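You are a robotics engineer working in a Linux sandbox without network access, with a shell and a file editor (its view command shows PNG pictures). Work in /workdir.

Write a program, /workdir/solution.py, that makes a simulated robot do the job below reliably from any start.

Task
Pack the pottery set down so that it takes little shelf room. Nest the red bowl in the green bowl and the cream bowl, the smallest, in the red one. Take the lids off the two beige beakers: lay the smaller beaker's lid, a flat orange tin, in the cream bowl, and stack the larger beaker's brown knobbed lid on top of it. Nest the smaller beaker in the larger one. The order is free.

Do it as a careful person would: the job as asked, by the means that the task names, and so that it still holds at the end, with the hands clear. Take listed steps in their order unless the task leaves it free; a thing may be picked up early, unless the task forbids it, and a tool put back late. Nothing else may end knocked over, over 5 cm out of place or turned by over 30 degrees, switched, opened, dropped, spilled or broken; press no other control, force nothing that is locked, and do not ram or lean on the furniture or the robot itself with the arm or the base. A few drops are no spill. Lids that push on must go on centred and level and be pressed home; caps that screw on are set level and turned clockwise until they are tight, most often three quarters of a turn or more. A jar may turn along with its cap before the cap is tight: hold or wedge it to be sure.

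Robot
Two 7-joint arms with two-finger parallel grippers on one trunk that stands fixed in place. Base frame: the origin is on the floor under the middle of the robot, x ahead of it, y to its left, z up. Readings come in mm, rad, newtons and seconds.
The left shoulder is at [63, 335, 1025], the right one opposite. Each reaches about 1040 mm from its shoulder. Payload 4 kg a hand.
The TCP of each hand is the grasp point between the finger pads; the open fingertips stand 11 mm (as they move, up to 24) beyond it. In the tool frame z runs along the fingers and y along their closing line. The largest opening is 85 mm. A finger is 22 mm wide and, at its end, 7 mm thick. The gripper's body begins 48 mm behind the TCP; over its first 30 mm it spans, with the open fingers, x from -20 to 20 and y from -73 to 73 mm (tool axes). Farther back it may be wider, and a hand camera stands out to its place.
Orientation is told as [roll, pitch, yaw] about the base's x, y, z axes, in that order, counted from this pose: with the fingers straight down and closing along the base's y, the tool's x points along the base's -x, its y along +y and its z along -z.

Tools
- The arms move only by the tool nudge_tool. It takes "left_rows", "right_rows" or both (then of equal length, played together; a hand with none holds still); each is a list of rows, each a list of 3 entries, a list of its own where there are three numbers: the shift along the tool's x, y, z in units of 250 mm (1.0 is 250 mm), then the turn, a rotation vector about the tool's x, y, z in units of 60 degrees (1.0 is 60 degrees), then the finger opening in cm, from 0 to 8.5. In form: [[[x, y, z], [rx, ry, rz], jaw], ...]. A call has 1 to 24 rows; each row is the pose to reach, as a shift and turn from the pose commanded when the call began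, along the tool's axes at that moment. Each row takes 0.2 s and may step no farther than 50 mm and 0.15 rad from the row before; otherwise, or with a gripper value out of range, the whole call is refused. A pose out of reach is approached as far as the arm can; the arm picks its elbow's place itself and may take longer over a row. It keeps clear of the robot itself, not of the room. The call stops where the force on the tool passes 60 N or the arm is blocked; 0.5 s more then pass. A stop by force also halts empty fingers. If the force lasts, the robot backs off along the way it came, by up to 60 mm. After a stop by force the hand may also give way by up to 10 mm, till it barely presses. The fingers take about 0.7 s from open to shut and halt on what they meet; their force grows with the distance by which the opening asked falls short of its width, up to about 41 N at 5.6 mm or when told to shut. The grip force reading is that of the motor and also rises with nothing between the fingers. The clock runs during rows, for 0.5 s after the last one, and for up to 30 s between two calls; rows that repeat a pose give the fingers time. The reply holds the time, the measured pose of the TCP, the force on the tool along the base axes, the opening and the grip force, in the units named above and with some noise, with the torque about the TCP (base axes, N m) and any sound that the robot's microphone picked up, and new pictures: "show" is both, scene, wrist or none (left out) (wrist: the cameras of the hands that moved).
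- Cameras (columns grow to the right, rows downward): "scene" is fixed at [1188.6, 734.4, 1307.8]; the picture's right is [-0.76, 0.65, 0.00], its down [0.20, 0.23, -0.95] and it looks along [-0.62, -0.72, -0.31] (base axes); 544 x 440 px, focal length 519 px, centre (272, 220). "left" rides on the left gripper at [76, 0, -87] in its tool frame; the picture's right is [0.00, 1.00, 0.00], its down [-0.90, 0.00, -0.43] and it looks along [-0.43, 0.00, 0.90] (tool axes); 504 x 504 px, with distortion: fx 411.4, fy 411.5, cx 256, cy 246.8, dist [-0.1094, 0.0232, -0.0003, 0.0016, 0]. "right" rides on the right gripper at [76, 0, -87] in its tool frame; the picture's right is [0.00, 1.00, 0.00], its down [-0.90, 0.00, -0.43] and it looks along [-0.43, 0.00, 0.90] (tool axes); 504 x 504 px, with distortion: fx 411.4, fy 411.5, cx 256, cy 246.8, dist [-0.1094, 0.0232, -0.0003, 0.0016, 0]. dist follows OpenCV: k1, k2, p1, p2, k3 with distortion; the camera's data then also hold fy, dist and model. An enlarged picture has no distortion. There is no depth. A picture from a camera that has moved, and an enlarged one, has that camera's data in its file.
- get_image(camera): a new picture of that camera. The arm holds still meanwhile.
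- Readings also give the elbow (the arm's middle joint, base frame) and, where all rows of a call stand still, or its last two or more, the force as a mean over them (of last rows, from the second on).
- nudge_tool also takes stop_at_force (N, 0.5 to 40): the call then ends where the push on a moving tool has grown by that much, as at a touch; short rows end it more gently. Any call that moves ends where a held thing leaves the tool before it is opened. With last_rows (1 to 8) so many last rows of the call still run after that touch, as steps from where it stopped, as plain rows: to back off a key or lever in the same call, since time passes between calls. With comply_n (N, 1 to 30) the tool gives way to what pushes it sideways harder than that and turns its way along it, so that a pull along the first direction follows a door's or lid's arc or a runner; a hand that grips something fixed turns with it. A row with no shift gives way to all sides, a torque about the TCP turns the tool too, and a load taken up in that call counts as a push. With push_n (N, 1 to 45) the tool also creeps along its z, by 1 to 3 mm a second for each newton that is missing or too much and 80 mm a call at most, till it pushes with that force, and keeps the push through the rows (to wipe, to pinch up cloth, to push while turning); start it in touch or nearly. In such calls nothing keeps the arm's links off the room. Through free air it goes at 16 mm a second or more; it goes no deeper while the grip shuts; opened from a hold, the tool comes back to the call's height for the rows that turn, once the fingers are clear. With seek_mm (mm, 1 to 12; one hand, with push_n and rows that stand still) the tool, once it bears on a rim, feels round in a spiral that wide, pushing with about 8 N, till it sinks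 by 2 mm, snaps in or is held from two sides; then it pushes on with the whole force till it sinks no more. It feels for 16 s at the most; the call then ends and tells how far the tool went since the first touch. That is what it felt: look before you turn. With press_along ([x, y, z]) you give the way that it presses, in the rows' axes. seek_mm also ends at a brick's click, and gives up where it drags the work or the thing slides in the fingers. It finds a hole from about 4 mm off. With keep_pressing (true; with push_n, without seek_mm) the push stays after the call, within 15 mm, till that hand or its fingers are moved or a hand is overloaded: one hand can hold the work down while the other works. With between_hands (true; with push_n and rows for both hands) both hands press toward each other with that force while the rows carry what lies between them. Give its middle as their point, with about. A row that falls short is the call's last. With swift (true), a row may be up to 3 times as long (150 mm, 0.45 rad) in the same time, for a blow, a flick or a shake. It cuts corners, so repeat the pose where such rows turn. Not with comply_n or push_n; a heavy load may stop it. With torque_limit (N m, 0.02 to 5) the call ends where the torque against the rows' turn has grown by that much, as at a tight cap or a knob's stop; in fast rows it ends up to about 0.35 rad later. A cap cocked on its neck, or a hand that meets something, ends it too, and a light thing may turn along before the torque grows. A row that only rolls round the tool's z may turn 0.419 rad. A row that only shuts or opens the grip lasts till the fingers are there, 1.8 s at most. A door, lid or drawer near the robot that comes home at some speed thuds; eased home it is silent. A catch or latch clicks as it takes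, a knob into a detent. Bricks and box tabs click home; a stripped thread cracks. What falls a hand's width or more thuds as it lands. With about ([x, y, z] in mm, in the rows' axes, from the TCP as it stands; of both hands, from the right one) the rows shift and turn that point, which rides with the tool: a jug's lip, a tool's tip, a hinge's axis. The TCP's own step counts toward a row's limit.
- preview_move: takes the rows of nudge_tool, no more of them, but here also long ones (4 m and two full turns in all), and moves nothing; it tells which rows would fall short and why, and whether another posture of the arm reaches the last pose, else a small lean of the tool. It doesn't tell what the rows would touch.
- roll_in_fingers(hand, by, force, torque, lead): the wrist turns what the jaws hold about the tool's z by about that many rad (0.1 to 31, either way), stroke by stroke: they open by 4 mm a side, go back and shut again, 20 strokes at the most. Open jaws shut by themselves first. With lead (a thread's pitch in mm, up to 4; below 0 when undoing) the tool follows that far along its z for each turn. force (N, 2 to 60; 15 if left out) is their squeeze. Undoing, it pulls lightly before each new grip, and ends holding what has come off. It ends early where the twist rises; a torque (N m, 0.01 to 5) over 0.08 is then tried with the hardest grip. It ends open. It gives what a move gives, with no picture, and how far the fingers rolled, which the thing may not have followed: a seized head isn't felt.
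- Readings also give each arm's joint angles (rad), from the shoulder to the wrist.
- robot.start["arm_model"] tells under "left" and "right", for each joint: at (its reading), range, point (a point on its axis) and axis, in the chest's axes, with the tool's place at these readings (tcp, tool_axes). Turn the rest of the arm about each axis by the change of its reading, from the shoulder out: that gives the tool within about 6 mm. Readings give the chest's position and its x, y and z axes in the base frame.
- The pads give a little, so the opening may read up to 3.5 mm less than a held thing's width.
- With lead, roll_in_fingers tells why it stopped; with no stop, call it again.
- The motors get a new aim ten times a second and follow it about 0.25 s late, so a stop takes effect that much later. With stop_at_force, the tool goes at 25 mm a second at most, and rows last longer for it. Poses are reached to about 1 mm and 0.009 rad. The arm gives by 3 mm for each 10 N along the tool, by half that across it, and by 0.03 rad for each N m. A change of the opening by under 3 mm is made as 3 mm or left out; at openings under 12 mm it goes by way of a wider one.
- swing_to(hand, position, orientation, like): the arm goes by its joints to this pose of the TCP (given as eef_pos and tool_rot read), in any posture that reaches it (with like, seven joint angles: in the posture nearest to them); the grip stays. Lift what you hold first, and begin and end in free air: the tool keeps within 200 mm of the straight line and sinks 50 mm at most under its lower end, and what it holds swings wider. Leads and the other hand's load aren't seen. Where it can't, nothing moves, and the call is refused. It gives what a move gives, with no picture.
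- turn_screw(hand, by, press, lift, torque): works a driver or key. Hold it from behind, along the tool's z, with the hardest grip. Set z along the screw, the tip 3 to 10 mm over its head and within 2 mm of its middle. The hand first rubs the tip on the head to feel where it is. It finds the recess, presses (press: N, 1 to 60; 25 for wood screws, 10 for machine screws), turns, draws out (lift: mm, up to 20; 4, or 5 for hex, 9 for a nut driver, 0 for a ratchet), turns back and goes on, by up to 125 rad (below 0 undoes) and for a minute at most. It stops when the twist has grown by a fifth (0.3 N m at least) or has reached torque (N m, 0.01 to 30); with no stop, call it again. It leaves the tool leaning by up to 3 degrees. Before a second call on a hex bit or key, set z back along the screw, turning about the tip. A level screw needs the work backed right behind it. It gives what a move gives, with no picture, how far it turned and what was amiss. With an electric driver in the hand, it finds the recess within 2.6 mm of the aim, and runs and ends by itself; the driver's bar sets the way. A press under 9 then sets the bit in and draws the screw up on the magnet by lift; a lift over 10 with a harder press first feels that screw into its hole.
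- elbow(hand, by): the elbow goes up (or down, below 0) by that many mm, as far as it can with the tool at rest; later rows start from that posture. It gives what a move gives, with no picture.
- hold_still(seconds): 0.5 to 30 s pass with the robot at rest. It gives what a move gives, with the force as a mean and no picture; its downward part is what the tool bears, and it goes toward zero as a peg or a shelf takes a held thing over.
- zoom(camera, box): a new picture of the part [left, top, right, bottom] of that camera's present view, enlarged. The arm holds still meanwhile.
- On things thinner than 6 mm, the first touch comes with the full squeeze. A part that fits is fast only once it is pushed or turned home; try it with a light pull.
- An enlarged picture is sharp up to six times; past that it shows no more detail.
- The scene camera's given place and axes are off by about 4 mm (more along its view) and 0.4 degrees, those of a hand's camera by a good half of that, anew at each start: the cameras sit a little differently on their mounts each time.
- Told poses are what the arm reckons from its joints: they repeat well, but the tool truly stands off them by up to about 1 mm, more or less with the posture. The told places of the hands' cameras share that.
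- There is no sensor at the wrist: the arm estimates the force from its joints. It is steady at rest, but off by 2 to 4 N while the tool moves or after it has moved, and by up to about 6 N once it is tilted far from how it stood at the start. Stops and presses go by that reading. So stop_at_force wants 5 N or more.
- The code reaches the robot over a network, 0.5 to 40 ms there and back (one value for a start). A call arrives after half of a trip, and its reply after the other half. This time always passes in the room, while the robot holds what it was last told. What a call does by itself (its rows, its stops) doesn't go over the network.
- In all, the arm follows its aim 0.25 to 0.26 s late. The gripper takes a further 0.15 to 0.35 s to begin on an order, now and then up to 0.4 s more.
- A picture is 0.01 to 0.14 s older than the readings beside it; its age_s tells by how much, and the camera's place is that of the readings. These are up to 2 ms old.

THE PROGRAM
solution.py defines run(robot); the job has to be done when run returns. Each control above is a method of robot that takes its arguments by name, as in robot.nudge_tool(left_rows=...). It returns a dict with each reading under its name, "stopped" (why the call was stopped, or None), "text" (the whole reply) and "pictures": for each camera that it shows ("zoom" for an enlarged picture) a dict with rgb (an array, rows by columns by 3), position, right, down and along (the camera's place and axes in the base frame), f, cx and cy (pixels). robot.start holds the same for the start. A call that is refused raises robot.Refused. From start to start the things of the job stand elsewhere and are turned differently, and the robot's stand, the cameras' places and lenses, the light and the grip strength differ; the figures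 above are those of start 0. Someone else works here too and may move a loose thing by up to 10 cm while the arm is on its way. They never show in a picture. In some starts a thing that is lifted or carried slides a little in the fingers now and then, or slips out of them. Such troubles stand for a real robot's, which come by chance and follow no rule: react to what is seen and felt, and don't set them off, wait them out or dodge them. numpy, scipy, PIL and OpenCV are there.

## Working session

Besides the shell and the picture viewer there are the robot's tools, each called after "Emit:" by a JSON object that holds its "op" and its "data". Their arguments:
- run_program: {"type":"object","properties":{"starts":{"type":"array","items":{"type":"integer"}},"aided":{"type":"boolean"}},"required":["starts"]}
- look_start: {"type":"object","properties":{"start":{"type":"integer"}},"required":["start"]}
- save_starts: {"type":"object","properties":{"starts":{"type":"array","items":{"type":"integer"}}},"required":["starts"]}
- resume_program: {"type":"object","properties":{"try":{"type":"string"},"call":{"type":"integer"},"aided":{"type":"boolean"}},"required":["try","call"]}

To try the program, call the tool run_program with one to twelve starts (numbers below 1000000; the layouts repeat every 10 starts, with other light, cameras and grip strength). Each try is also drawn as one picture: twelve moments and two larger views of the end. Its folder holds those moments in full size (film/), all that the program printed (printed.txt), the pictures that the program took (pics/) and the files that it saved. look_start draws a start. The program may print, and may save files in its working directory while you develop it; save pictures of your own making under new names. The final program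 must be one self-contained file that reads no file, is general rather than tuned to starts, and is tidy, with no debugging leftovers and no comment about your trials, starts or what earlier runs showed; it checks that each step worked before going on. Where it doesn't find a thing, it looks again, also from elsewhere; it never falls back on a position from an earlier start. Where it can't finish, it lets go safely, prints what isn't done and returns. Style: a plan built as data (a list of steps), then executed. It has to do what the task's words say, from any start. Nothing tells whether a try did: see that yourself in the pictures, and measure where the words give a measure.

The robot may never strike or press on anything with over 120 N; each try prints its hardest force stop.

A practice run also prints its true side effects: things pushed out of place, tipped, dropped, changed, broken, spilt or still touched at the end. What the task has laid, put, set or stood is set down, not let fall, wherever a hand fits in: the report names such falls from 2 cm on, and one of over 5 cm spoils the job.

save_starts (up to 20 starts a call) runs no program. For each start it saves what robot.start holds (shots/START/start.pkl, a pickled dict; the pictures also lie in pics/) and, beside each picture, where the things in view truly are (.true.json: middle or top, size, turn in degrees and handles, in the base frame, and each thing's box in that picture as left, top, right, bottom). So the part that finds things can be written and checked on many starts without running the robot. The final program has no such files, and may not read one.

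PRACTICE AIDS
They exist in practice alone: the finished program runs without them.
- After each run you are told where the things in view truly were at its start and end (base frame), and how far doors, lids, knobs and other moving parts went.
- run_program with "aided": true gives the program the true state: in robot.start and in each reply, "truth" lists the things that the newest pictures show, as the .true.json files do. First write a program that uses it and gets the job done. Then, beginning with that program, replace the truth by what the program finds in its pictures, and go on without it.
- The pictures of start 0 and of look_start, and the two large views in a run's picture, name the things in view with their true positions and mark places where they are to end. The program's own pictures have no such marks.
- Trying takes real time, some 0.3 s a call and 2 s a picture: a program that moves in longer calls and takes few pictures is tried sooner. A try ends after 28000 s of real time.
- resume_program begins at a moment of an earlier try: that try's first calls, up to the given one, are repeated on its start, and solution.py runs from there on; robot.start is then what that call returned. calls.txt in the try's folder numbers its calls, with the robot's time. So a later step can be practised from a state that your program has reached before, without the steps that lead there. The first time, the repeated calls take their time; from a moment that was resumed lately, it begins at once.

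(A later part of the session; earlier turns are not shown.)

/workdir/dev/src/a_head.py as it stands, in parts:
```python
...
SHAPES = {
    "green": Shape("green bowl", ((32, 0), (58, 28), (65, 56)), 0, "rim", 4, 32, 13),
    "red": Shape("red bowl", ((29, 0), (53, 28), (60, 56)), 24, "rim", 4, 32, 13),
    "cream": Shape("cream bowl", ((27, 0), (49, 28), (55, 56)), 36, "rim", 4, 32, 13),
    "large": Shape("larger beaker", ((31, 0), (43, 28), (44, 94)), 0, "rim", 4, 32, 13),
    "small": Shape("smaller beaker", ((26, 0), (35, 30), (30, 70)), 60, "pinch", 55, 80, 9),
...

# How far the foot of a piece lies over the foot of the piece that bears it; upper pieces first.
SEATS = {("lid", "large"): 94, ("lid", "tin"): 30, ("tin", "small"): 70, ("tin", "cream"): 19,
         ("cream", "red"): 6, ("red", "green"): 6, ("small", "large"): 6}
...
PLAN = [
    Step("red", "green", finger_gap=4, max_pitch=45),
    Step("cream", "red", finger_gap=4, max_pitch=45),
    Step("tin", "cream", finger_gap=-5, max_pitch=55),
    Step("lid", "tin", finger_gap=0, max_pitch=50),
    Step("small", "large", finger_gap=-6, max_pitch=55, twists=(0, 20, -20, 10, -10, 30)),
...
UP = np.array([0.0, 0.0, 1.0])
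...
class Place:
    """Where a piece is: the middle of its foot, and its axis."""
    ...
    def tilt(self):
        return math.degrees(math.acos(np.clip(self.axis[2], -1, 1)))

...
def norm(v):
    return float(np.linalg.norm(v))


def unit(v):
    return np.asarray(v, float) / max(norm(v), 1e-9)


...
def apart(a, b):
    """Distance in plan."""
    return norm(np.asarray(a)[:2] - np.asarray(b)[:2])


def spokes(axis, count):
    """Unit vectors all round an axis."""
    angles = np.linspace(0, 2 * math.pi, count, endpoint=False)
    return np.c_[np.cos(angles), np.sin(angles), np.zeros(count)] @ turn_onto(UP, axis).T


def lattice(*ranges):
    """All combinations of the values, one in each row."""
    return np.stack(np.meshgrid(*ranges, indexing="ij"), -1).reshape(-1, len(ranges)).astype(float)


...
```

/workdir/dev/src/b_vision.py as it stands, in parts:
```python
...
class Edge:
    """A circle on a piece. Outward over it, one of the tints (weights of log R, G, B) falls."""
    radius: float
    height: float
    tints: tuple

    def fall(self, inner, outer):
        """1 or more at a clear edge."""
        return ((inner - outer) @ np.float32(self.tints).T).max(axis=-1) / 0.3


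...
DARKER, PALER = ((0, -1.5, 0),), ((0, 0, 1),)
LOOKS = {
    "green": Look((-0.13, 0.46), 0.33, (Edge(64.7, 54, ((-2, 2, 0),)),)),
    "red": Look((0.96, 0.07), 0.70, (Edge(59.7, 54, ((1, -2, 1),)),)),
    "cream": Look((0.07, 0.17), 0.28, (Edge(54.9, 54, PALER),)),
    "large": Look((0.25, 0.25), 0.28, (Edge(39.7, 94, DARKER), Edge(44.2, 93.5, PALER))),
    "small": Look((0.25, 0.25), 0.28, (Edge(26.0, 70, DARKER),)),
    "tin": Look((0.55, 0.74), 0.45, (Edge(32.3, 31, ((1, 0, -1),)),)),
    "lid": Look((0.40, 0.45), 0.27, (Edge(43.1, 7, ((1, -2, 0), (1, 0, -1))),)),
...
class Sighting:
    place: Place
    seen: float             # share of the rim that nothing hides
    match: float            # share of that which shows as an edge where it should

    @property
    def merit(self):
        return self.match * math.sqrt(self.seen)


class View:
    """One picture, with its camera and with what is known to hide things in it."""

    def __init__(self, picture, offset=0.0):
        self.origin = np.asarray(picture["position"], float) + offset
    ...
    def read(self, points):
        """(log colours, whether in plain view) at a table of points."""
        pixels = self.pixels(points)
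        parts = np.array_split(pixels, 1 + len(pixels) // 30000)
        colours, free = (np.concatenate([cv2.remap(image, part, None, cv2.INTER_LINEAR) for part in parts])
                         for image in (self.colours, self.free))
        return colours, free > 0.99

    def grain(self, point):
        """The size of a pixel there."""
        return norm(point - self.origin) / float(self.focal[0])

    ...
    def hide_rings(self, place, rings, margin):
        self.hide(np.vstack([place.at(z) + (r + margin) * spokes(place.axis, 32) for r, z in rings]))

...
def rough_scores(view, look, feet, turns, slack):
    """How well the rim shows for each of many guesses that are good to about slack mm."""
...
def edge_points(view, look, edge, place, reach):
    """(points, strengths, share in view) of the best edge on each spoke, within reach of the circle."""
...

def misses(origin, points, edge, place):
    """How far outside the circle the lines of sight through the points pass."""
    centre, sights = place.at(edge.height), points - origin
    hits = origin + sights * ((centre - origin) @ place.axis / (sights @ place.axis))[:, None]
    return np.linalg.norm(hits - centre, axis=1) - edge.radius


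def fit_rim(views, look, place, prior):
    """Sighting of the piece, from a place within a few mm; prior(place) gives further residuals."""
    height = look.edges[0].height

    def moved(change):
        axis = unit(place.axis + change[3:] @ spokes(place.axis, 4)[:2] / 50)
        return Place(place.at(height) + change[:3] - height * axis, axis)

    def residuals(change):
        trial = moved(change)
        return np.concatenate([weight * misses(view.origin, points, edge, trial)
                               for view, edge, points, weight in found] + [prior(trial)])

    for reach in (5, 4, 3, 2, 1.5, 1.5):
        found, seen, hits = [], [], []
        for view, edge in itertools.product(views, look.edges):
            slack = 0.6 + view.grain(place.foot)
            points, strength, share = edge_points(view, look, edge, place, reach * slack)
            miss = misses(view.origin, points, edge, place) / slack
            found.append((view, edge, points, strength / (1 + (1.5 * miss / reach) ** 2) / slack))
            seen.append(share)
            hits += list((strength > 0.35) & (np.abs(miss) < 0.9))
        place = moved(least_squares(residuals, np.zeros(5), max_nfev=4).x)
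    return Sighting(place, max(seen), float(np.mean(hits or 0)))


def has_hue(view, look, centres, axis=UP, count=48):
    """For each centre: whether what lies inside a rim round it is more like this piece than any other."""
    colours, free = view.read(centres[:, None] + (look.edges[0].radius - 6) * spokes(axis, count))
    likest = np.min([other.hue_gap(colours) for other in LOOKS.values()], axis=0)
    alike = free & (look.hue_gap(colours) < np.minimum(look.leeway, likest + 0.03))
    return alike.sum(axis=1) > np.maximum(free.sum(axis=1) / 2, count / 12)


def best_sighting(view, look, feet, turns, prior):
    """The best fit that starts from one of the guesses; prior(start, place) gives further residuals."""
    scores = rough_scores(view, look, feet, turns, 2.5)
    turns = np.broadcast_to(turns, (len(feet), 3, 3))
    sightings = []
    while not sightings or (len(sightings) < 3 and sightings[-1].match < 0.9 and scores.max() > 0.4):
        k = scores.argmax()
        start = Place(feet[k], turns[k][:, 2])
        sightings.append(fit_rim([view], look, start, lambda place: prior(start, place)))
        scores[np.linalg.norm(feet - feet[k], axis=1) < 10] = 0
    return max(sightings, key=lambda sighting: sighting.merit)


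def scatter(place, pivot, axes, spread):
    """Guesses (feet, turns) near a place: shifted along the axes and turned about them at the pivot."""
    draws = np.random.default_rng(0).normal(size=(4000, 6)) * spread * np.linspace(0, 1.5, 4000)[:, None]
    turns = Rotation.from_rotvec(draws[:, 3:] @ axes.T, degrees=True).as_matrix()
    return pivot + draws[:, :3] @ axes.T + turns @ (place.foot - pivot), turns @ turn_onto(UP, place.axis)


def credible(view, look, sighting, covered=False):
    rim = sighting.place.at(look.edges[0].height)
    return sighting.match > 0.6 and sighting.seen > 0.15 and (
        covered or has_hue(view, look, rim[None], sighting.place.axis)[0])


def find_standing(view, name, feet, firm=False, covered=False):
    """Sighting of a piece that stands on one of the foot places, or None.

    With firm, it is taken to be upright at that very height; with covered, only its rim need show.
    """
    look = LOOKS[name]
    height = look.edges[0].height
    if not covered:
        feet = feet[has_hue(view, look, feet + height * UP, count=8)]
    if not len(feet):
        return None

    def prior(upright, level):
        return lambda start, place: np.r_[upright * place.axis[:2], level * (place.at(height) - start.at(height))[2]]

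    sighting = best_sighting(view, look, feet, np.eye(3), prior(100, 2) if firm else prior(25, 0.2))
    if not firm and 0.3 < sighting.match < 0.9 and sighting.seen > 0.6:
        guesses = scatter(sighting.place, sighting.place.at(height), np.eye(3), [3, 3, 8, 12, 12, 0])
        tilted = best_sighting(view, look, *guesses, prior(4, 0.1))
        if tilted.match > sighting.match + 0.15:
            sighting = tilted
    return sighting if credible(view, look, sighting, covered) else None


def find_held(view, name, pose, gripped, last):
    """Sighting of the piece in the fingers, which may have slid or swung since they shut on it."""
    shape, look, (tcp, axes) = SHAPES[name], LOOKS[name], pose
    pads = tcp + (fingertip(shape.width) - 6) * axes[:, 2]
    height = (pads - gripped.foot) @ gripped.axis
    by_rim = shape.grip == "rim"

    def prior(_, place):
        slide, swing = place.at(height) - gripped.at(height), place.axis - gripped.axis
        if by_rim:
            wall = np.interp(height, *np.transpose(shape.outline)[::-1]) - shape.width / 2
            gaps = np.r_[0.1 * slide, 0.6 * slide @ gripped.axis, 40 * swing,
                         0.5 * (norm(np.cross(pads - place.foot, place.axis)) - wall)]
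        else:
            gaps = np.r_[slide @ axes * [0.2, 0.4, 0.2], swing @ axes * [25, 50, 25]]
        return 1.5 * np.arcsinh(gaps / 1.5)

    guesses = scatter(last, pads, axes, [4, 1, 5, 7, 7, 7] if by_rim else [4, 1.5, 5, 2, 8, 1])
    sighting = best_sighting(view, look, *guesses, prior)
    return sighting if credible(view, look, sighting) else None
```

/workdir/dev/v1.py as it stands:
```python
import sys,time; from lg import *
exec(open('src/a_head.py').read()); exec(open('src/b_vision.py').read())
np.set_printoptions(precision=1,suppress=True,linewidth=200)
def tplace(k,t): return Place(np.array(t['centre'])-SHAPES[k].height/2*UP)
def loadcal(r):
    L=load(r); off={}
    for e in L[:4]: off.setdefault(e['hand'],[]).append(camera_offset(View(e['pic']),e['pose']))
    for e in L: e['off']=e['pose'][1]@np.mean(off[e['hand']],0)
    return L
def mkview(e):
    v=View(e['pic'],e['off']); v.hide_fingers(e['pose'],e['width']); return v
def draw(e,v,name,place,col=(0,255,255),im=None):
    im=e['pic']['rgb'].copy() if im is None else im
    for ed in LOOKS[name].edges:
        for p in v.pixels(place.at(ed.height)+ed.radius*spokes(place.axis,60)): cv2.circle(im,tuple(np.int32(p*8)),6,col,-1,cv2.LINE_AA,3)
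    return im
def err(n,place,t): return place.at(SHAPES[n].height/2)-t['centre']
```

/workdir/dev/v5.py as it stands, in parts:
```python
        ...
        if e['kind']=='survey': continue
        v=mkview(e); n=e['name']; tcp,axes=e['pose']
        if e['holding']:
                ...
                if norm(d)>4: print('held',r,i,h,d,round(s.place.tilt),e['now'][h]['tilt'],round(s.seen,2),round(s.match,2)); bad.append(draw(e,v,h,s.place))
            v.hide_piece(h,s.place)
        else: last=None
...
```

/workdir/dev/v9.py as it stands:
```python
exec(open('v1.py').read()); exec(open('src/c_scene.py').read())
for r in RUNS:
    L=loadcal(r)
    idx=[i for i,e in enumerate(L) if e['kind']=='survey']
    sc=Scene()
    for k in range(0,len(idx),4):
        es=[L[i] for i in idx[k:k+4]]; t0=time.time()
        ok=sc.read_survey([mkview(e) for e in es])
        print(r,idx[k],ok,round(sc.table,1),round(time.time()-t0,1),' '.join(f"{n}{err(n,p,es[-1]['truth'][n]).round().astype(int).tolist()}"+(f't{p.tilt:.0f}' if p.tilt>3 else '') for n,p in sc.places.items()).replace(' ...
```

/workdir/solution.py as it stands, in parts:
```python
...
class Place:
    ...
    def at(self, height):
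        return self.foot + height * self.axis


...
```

```bash
cd /workdir/dev; python3 - <<'E'
s=open('src/b_vision.py').read()
s=s.replace('''    tints: tuple

    def fall''','''    tints: tuple
    bleed: float = 0.0      # pixels by which blur moves the edge outward

    def fall''')
s=s.replace("Edge(59.7, 54, ((1, -2, 1),))","Edge(60.0, 54, ((1, -2, 1),), -0.5)").replace("Edge(54.9, 54, PALER)","Edge(54.7, 54, PALER, 0.37)")
s=s.replace("Edge(32.3, 31, ((1, 0, -1),))","Edge(32.55, 31, ((1, 0, -1),), -0.66)").replace("Edge(26.0, 70, DARKER)","Edge(26.15, 70, DARKER, -0.35)").replace("Edge(39.7, 94, DARKER)","Edge(39.8, 94, DARKER, -0.35)").replace("Edge(44.2, 93.5, PALER)","Edge(44.05, 93.5, PALER, 0.35)")
s=s.replace('''def misses(origin, points, edge, place):
    """How far outside the circle the lines of sight through the points pass."""
    centre, sights = place.at(edge.height), points - origin
    hits = origin + sights * ((centre - origin) @ place.axis / (sights @ place.axis))[:, None]
    return np.linalg.norm(hits - centre, axis=1) - edge.radius
''','''def misses(view, points, edge, place):
    """How far outside the circle the lines of sight through the points pass."""
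    centre, sights = place.at(edge.height), points - view.origin
    hits = view.origin + sights * ((centre - view.origin) @ place.axis / (sights @ place.axis))[:, None]
    return np.linalg.norm(hits - centre, axis=1) - edge.radius - edge.bleed * view.grain(centre)
''').replace("misses(view.origin, ","misses(view, ")
open('src/b_vision.py','w').write(s)
E
python3 v9.py; sed -i 's/^        v=mkview(e); n=e/        v=mkview(e); n=e/; s/v.hide_piece(h,s.place)/v.hide_rings(s.place,SHAPES[h].outline,2)/; s/s=find_held(v,h,e\[.pose.\],Place(tcp+axes@last\[0\],axes@last\[1\]))/s=find_held(v,h,e["pose"],Place(tcp+axes@g0[0],axes@g0[1]),Place(tcp+axes@last[0],axes@last[1]))/; s/if last is None: last=e\[.held.\]/if last is None: last=g0=e["held"]/' v5.py; python3 v5.py | cut -c1-130
```

```text
011_start0 0 True 849.8 10.4 green[-1,1,2] red[0,-1,0] cream[1,-1,1] small[7,-171,47] tin[7,-8,-13] lid[0,3,-6] large[1,4,-6]
012_start1 0 True 850.2 9.8 green[1,2,-1] red[1,2,0] cream[0,0,4] tin[4,0,-5] lid[0,-2,-1] large[0,-1,-1] small[4,0,-5]
012_start2 0 False 850.9 9.5 green[-2,0,1] red[-1,-1,0] cream[-1,1,4] tin[5,-3,-10] lid[2,-1,-6]t3 large[3,-2,-6]
012_start3 0 False 850.0 9.7 green[-3,0,0] red[-1,-3,-2] cream[-1,-2,0] tin[3,-6,-11] lid[0,1,-7] large[1,1,-7]
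012_start3 25 True 850.0 6.6 cream[-2,2,-5] tin[-3,-1,1] lid[0,1,-7] large[1,1,-7] small[-3,-1,1] red[-3,-2,1] green[-3,-2,5]
012_start4 0 True 850.4 10.1 green[-1,-3,0] red[2,-3,0] cream[3,-3,1] tin[3,-6,-6] lid[3,1,-8] large[3,1,-8] small[3,-6,-6]
012_start4 6 True 850.4 6.4 green[-1,-2,1] red[1,-3,0] cream[2,-3,1] tin[3,-5,-5] lid[2,1,-6] large[2,1,-6] small[3,-6,-5]
011_start5 0 False 851.7 9.7 green[2,-2,2] red[2,-2,1] cream[2,0,5] tin[8,2,-11] lid[1,-1,-6] large[1,-1,-5]
011_start5 6 False 851.7 6.5 green[2,-1,2] red[1,-2,2] cream[2,0,5] tin[8,2,-12] lid[1,0,-10]t4
012_start6 0 True 849.8 9.8 green[-1,-1,-1] red[0,0,0] cream[-3,1,4] tin[2,-3,-4] lid[-1,-1,0] large[-1,0,0] small[2,-3,-4]
012_start7 0 True 850.7 10.1 green[0,-1,1] red[0,0,-1] cream[-2,0,4] tin[-3,0,0] lid[0,-2,-5] large[1,-2,-5] small[-3,0,0]
012_start7 15 True 850.7 7.1 red[-1,2,0] cream[0,0,0] tin[2,-3,-6] lid[0,-1,-5] large[1,-2,-5] small[2,-3,-6] green[-2,2,2]
012_start8 0 True 851.1 10.3 green[1,0,1] red[1,-1,2] cream[1,0,5] small[-39,33,26]t27 tin[4,-2,-1] lid[2,0,1] large[3,0,1]
012_start9 0 True 849.6 9.8 green[-1,0,-1] red[1,0,-1] cream[-1,2,4] small[38,-27,-7]t30 tin[9,-6,-12] lid[1,-1,-7]t3 large[2,-2,-7]
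012_start9 6 True 849.6 6.7 green[0,0,-1] red[2,-1,-1] cream[-1,2,4] small[25,-110,12] tin[9,-6,-12] lid[3,1,-7] large[4,2,-7]
held 011_start0 30 red [ 4.  -3.2 -4.9] 2 1 0.25 0.95
held 011_start0 34 red [ 2.5 -2.6 -2.1] 1 2 0.26 1.0
at 012_start4 5 red [ 4.1  1.9 -5.9] 1 0 0.51 0.9
held 012_start4 16 red [ 3.1 -3.  -0.6] 1 2 0.34 0.85
at 012_start4 17 red [-3.2 -2.2 -1.1] 0 0 1.0 1.0
('at', 'cream') 31 mean [ 0.4 -0.3  0.2  0.3  8.9  9.9] sd [0.7 0.7 0.6 0.1 0.8 0.3] min [7.8 8.8]
('at', 'lid') 30 mean [-0.4 -0.2  0.2  0.3  9.5  9.6] sd [0.5 0.5 1.  0.2 0.7 0.4] min [8.  8.2]
('at', 'red') 54 mean [-0.2 -0.3 -0.   0.1  8.8  9.9] sd [0.9 0.9 1.2 0.5 1.2 0.3] min [3.8 8.9]
('at', 'small') 30 mean [ 0.1 -0.1  0.1 -0.  10.  10. ] sd [0.6 0.6 1.2 0.4 0.  0. ] min [10. 10.]
('at', 'tin') 30 mean [-0.1 -0.1  0.3 -0.7 10.  10. ] sd [0.6 0.6 1.  2.1 0.  0. ] min [10. 10.]
('held', 'cream') 39 mean [ 0.3 -0.3  0.3 -0.5  4.5  9.4] sd [0.8 0.9 0.9 0.6 0.7 1. ] min [3.5 6.9]
('held', 'lid') 40 mean [-0.   0.1 -0.7  0.5  6.8  9.5] sd [0.5 0.4 0.5 0.5 0.3 0.4] min [6.2 8.6]
('held', 'red') 64 mean [-0.5 -0.6  0.6 -0.2  3.7  9. ] sd [0.9 1.4 1.2 1.2 0.7 0.9] min [2.5 6.5]
('held', 'small') 48 mean [ 0.1  0.1  0.2 -0.4  8.1  9.9] sd [0.5 0.6 1.  1.  0.3 0.2] min [7.6 8.9]
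('held', 'tin') 40 mean [ 0.3 -0.   0.2  0.1  8.4 10. ] sd [0.5 0.4 0.4 0.3 0.1 0. ] min [ 8.1 10. ]
('peek', 'cream') 10 mean [ 0.   0.1  0.2  0.2  6.4 10. ] sd [0.7 0.6 0.2 0.1 1.9 0. ] min [ 3. 10.]
('peek', 'green') 16 mean [-0.1 -0.3  0.   0.2  3.8 10. ] sd [0.6 0.7 0.1 0.1 0.8 0.1] min [2.6 9.7]
('peek', 'large') 10 mean [-0.1  0.1  0.   0.1  5.2  9.9] sd [0.6 0.5 0.1 0.  1.7 0.1] min [1.8 9.5]
('peek', 'red') 10 mean [-0.4 -0.   0.1  0.3  5.5 10. ] sd [0.7 1.  0.1 0.2 1.3 0.1] min [3.4 9.8]
('peek', 'tin') 10 mean [-0.4  0.4 -0.1 -4.5  9.   9.4] sd [0.7 0.8 0.2 4.4 1.  1.1] min [7.1 6.4]
0.04549844588967566
```

```bash
cd /workdir/dev; python3 - <<'E'
s=open('src/b_vision.py').read()
s=s.replace('''    place: Place
    seen: float             # share of the rim that nothing hides
    match: float            # share of that which shows as an edge where it should

    @property
    def merit(self):
        return self.match * math.sqrt(self.seen)
''','''    place: Place
    sight: np.ndarray       # from the camera to the middle of the rim
    seen: float             # share of the rim that nothing hides
    match: float            # share of that which shows as an edge where it should

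    @property
    def merit(self):
        return self.match * math.sqrt(self.seen)

    def at_level(self, level):
        """The place on the same line of sight where the piece stands upright at that height."""
        return Place(self.place.foot + self.sight * (level - self.place.foot[2]) / self.sight[2])
''')
s=s.replace('''    def grain(self, point):''','''    def share(self, centre, radius):
        """How much of a level circle is in plain view."""
        return self.read(centre + radius * spokes(UP, 36)[None])[1].mean()

    def grain(self, point):''')
a=s.index('def fit_rim'); b=s.index('def has_hue')
s=s[:a]+'''def fit_rim(view, look, place, prior):
    """Sighting of the piece, from a place within a few mm; prior(place) gives further residuals."""
    height, slack = look.edges[0].height, 0.6 + view.grain(place.foot)

    def moved(change):
        axis = unit(place.axis + change[3:] @ spokes(place.axis, 4)[:2] / 50)
        return Place(place.at(height) + change[:3] - height * axis, axis)

    def residuals(change):
        trial = moved(change)
        return np.concatenate([weight * misses(view, points, edge, trial) for edge, points, weight in found]
                              + [prior(trial)])

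    for reach in (5, 4, 3, 2, 1.5, 1.5):
        found, hits = [], []
        for edge in look.edges:
            points, strength, seen = edge_points(view, look, edge, place, reach * slack)
            miss = misses(view, points, edge, place) / slack
            found.append((edge, points, strength / (1 + (1.5 * miss / reach) ** 2) / slack))
            hits += list((strength > 0.35) & (np.abs(miss) < 0.9))
        place = moved(least_squares(residuals, np.zeros(5), max_nfev=4).x)
    return Sighting(place, place.at(height) - view.origin, seen, float(np.mean(hits or 0)))


'''+s[b:]
a=s.index('def best_sighting'); b=s.index('def scatter')
s=s[:a]+'''def best_sighting(view, look, feet, turns, prior_from):
    """The best fit that starts from one of the guesses, under the prior that belongs to its start."""
    scores = rough_scores(view, look, feet, turns, 2.5)
    turns = np.broadcast_to(turns, (len(feet), 3, 3))
    sightings = []
    while not sightings or (len(sightings) < 3 and sightings[-1].match < 0.9 and scores.max() > 0.4):
        k = scores.argmax()
        start = Place(feet[k], turns[k][:, 2])
        sightings.append(fit_rim(view, look, start, prior_from(start)))
        scores[np.linalg.norm(feet - feet[k], axis=1) < 10] = 0
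    return max(sightings, key=lambda sighting: sighting.merit)


'''+s[b:]
a=s.index('def find_standing'); b=s.index('def find_held')
s=s[:a]+'''def find_standing(view, name, feet, covered=False):
    """Sighting of a piece that stands on about one of the foot places; of a covered one only the rim shows."""
    look = LOOKS[name]
    radius, height = look.edges[0].radius, look.edges[0].height
    if not covered:
        feet = feet[has_hue(view, look, feet + height * UP, count=8)]
    if not len(feet):
        return None

    def prior(start, upright, level):
        return lambda place: np.r_[upright * place.axis[:2], level * (place.at(height) - start.at(height))[2]]

    def upright_from(start):
        """A short arc tells little of height and tilt."""
        return prior(start, 25, 0.1) if view.share(start.at(height), radius) > 0.65 else prior(start, 100, 2)

    sighting = best_sighting(view, look, feet, np.eye(3), upright_from)
    if 0.3 < sighting.match < 0.9 and sighting.seen > 0.65 and not covered:
        guesses = scatter(sighting.place, sighting.place.at(height), np.eye(3), [3, 3, 8, 12, 12, 0])
        tilted = best_sighting(view, look, *guesses, lambda start: prior(start, 4, 0.1))
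        if tilted.match > max(0.85, sighting.match + 0.1):
            sighting = tilted
    return sighting if credible(view, look, sighting, covered) else None


'''+s[b:]
s=s.replace("    def prior(_, place):\n        slide","    def prior(place):\n        slide").replace("best_sighting(view, look, *guesses, prior)","best_sighting(view, look, *guesses, lambda start: prior)")
open('src/b_vision.py','w').write(s)
E
cat > src/c_scene.py <<'E'
# ----------------------------------------------------------------------------------------------
# What stands where
# ----------------------------------------------------------------------------------------------

def near(foot, reach, levels, step=3):
    """Foot places within reach of this one in plan, at these heights over it."""
    offsets = np.arange(-reach, reach + 1, step)
    return foot + lattice(offsets, offsets, levels)


def best_of(sightings):
    """The clearest of the sightings; a close one counts for more."""
    return max(filter(None, sightings), key=lambda s: s.merit - norm(s.sight) / 2000, default=None)


def search(view, name, levels):
    """Sighting of a piece anywhere in the picture, its foot at about one of the levels."""
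    middle = view.origin + view.axes[2] * (levels[0] - view.origin[2]) / view.axes[2, 2]
    sighting = find_standing(view, name, near(middle * [1, 1, 0], 420, levels, step=5))
    if sighting and sighting.merit > 0.7 and levels[0] - 18 < sighting.place.foot[2] < levels[-1] + 15:
        return sighting
    return None


def table_level(views):
    """Height of the table, from how large the bowls look; None if none shows."""
    levels = views[0].origin[2] + np.arange(-800, -300, 20)
    first = next(filter(None, (search(view, name, levels) for name in ("green", "red") for view in views)), None)
    if first is None:
        return None
    others = (search(view, name, first.place.foot[2:]) for view in views for name in ("green", "red", "cream"))
    return float(np.median([s.place.foot[2] for s in [first, *others] if s]))


class Scene:
    """The places of the pieces that stand, kept up from the pictures."""

    def __init__(self):
        self.table = None
        self.places = {}
        self.homes = []         # where pieces have stood: the table lies between, and is clear there

    def pile(self, name):
        """The pieces that stand in one pile with this one, itself included, from the lowest up."""
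        foot = self.places[name].foot
        names = [n for n, place in self.places.items() if apart(place.foot, foot) < 28]
        return sorted(names, key=lambda n: self.places[n].foot[2] - SHAPES[n].radius / 2)

    def above(self, name):
        pile = self.pile(name)
        return pile[pile.index(name) + 1:]

    def posts(self, skip=()):
        """The pieces as upright cylinders (x, y, top, radius)."""
        posts = []
        for name, place in self.places.items():
            if name not in skip:
                sag = math.sin(math.radians(place.tilt))
                posts += [(*(place.at(z) + r * sag * UP), r) for r, z in SHAPES[name].outline]
        return np.reshape(posts, (-1, 4))

    def top(self, name):
        return self.places[name].at(SHAPES[name].height)

    def seat(self, step):
        """Where the foot of the step's piece is to end."""
        return self.places[step.onto].foot + SEATS[step.piece, step.onto] * UP

    def is_done(self, step):
        if not {step.piece, step.onto} <= set(self.places):
            return False
        place, seat = self.places[step.piece], self.seat(step)
        return apart(place.foot, seat) < 14 and -10 < place.foot[2] - seat[2] < 5.5 and place.tilt < 16

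    def over_table(self, point):
        hull = cv2.convexHull(np.float32(self.homes))
        return cv2.pointPolygonTest(hull, (float(point[0]), float(point[1])), True) > -15

    def free_spots(self, name):
        """Places on the table, between where the pieces have stood, with room for this piece."""
        posts, spots = self.posts([name]), []
        for part, (a, b) in itertools.product((0, 1, 0.5, 0.25, 0.75), itertools.combinations(self.homes, 2)):
            spot = np.array([*(a + part * (b - a)), self.table])
            room = np.min(np.linalg.norm(posts[:, :2] - spot[:2], axis=1) - posts[:, 3], initial=1e3)
            if room > SHAPES[name].radius + 35 and all(apart(spot, other) > 50 for other in spots):
                spots.append(spot)
        return spots

    def note(self, name, place):
        self.places[name] = place
        if all(apart(place.foot, home) > 30 for home in self.homes):
            self.homes.append(place.foot[:2].copy())

    def levels(self, name):
        return self.table + np.arange(0, SHAPES[name].highest + 1, 12)

    def bearer(self, views, piece, place, onto):
        """Place of `onto` if it is what bears the piece there: if hidden by its height, else by its rim."""
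        seat = SEATS[piece, onto]
        foot = place.foot - seat * UP
        if seat >= SHAPES[onto].height:
            return Place(foot) if -15 < foot[2] - self.table < 45 else None
        sightings = []
        for view in map(copy.deepcopy, views):
            view.hide_rings(place, SHAPES[piece].outline[-1:], 0)
            feet = near(foot, 15, np.arange(0, -SHAPES[piece].highest, -6))
            sightings.append(find_standing(view, onto, feet[feet[:, 2] > self.table - 8], covered=True))
        best = best_of(sightings)
        return best.place if best and best.merit > 0.45 else None

    def read_survey(self, views):
        """Find all pieces anew; a place that was known more exactly is kept if it still holds."""
        self.table = self.table or table_level(views)
        if self.table is None:
            return
        found = {}
        for name in ("lid", "tin", "cream", "red", "green", "small", "large"):
            sighting = None if name in found else best_of(search(v, name, self.levels(name)) for v in views)
            if sighting:
                level, beaker = sighting.place.foot[2] - self.table, BEAKERS.get(name)
                if beaker and level > SEATS[name, beaker] - 19:
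                    found[name] = sighting.at_level(self.table + SEATS[name, beaker])
                    found[beaker] = Place(found[name].foot - SEATS[name, beaker] * UP)
                else:
                    found[name] = sighting.at_level(self.table) if level < 3 else sighting.place
        for step in reversed(PLAN):
            if step.piece in found and step.onto not in found and found[step.piece].foot[2] < self.table + 75:
                place = self.bearer(views, step.piece, found[step.piece], step.onto)
                if place:
                    found[step.onto] = place
        known, self.places = self.places, {}
        for name, place in found.items():
            old = known.get(name)
            still = old and apart(old.foot, place.foot) < 10 and abs(old.foot[2] - place.foot[2]) < 12
            self.note(name, old if still else place)

    def update(self, view, name):
        """Find a piece again in a close picture; what bears it has moved along. Tell whether it showed."""
        old, pile = self.places[name].foot, self.pile(name)
        view = copy.deepcopy(view)
        whole = view.share(self.top(name), SHAPES[name].radius) > 0.65
        sighting = find_standing(view, name, near(old, 15, (-12, -6, 0, 6, 12) if whole else (0,)))
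        if not sighting or sighting.match < 0.75:
            wider = find_standing(view, name, near(old, 124, (0,), step=4))
            sighting = best_of([sighting, wider if wider and wider.merit > 0.45 else None])
        if sighting is None:
            return False
        shift = sighting.place.foot - old
        if norm(shift) > 8 and abs(shift[2]) < 15:
            for other in pile:
                self.note(other, Place(self.places[other].foot + shift * [1, 1, 0], self.places[other].axis))
        self.note(name, sighting.place)
        return True


E
python3 - <<'E'
s=open('/workdir/dev/src/a_head.py').read()
s=s.replace('''# How far the foot of a piece lies over the foot of the piece that bears it; upper pieces first.''','''BEAKERS = {"tin": "small", "lid": "large"}      # what each lid covers at first

# How far the foot of a piece lies over the foot of the piece that bears it.''')
open('/workdir/dev/src/a_head.py','w').write(s)
E
sed -i 's/ok=sc.read_survey(\[mkview(e) for e in es\])/sc.places={}; sc.read_survey([mkview(e) for e in es]); ok=len(sc.places)/' v9.py; python3 v9.py
```

```text
011_start0 0 7 851.9 8.0 lid[0,1,2] large[0,1,2] tin[0,0,2] small[0,0,2] cream[0,-1,2] red[-1,0,2] green[-2,1,2]
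012_start1 0 7 849.6 7.3 lid[0,-2,0] large[0,-2,0] tin[1,1,0] small[1,1,0] cream[2,1,0] red[1,2,0] green[0,-2,0]
012_start2 0 7 850.9 7.1 lid[0,1,1] large[0,1,1] tin[-1,-1,1] small[-1,-1,1] cream[-1,0,1] red[-1,-1,1] green[-2,1,1]
012_start3 0 7 849.8 7.4 lid[-1,0,0] large[-1,0,0] tin[-2,-2,0] small[-2,-2,0] cream[-1,-2,0] red[-1,-3,0] green[-3,0,0]
012_start3 25 7 849.8 5.7 lid[-2,1,0] large[-2,1,0] tin[-2,-1,0] small[-2,-1,0] cream[-3,1,-3] red[-4,-1,-3] green[-4,-2,7]
012_start4 0 7 850.1 7.1 lid[2,1,0] large[2,1,0] tin[1,1,0] small[1,1,0] cream[4,-3,0] red[0,-4,0] green[1,1,0]
012_start4 6 7 850.1 5.2 lid[1,1,0] large[1,1,0] tin[0,-4,0] small[0,-4,0] cream[3,-2,0] red[0,-4,0] green[1,2,0]
011_start5 0 7 850.9 7.0 lid[-1,-2,1] large[-1,-2,1] tin[3,-2,1] small[3,-2,1] cream[3,0,1] red[2,-2,1] green[-1,-3,1]
011_start5 6 7 850.9 5.4 lid[-1,-2,1] large[-1,-2,1] tin[-2,-3,1] small[-2,-3,1] cream[3,0,1] red[1,-3,1] green[-2,-3,1]
012_start6 0 7 849.8 7.0 lid[-1,0,0] large[-1,0,0] tin[-1,-2,0] small[-1,-2,0] cream[-1,-1,0] red[0,0,0] green[-2,-1,0]
012_start7 0 7 849.1 7.6 lid[0,-1,-1] large[0,-1,-1] tin[1,-1,-1] small[1,-1,-1] cream[1,0,-1] red[0,0,-1] green[1,-1,-1]
012_start7 15 7 849.1 5.6 lid[0,-1,-1] large[0,-1,-1] tin[1,-1,-1] small[1,-1,-1] cream[1,0,-1] red[0,-2,2] green[-1,-2,9]
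012_start8 0 7 850.6 6.9 lid[3,0,1] large[3,0,1] tin[2,-2,1] small[2,-2,1] cream[2,-2,1] red[2,-1,1] green[2,0,1]
012_start9 0 7 849.0 7.1 lid[0,0,-1] large[0,0,-1] tin[0,1,-1] small[0,1,-1] cream[2,1,-1] red[1,0,-1] green[0,0,-1]
012_start9 6 7 849.0 4.5 lid[0,0,-1] large[0,0,-1] tin[0,1,-1] small[0,1,-1] cream[1,1,-1] red[2,-1,-1] green[0,0,-1]
```

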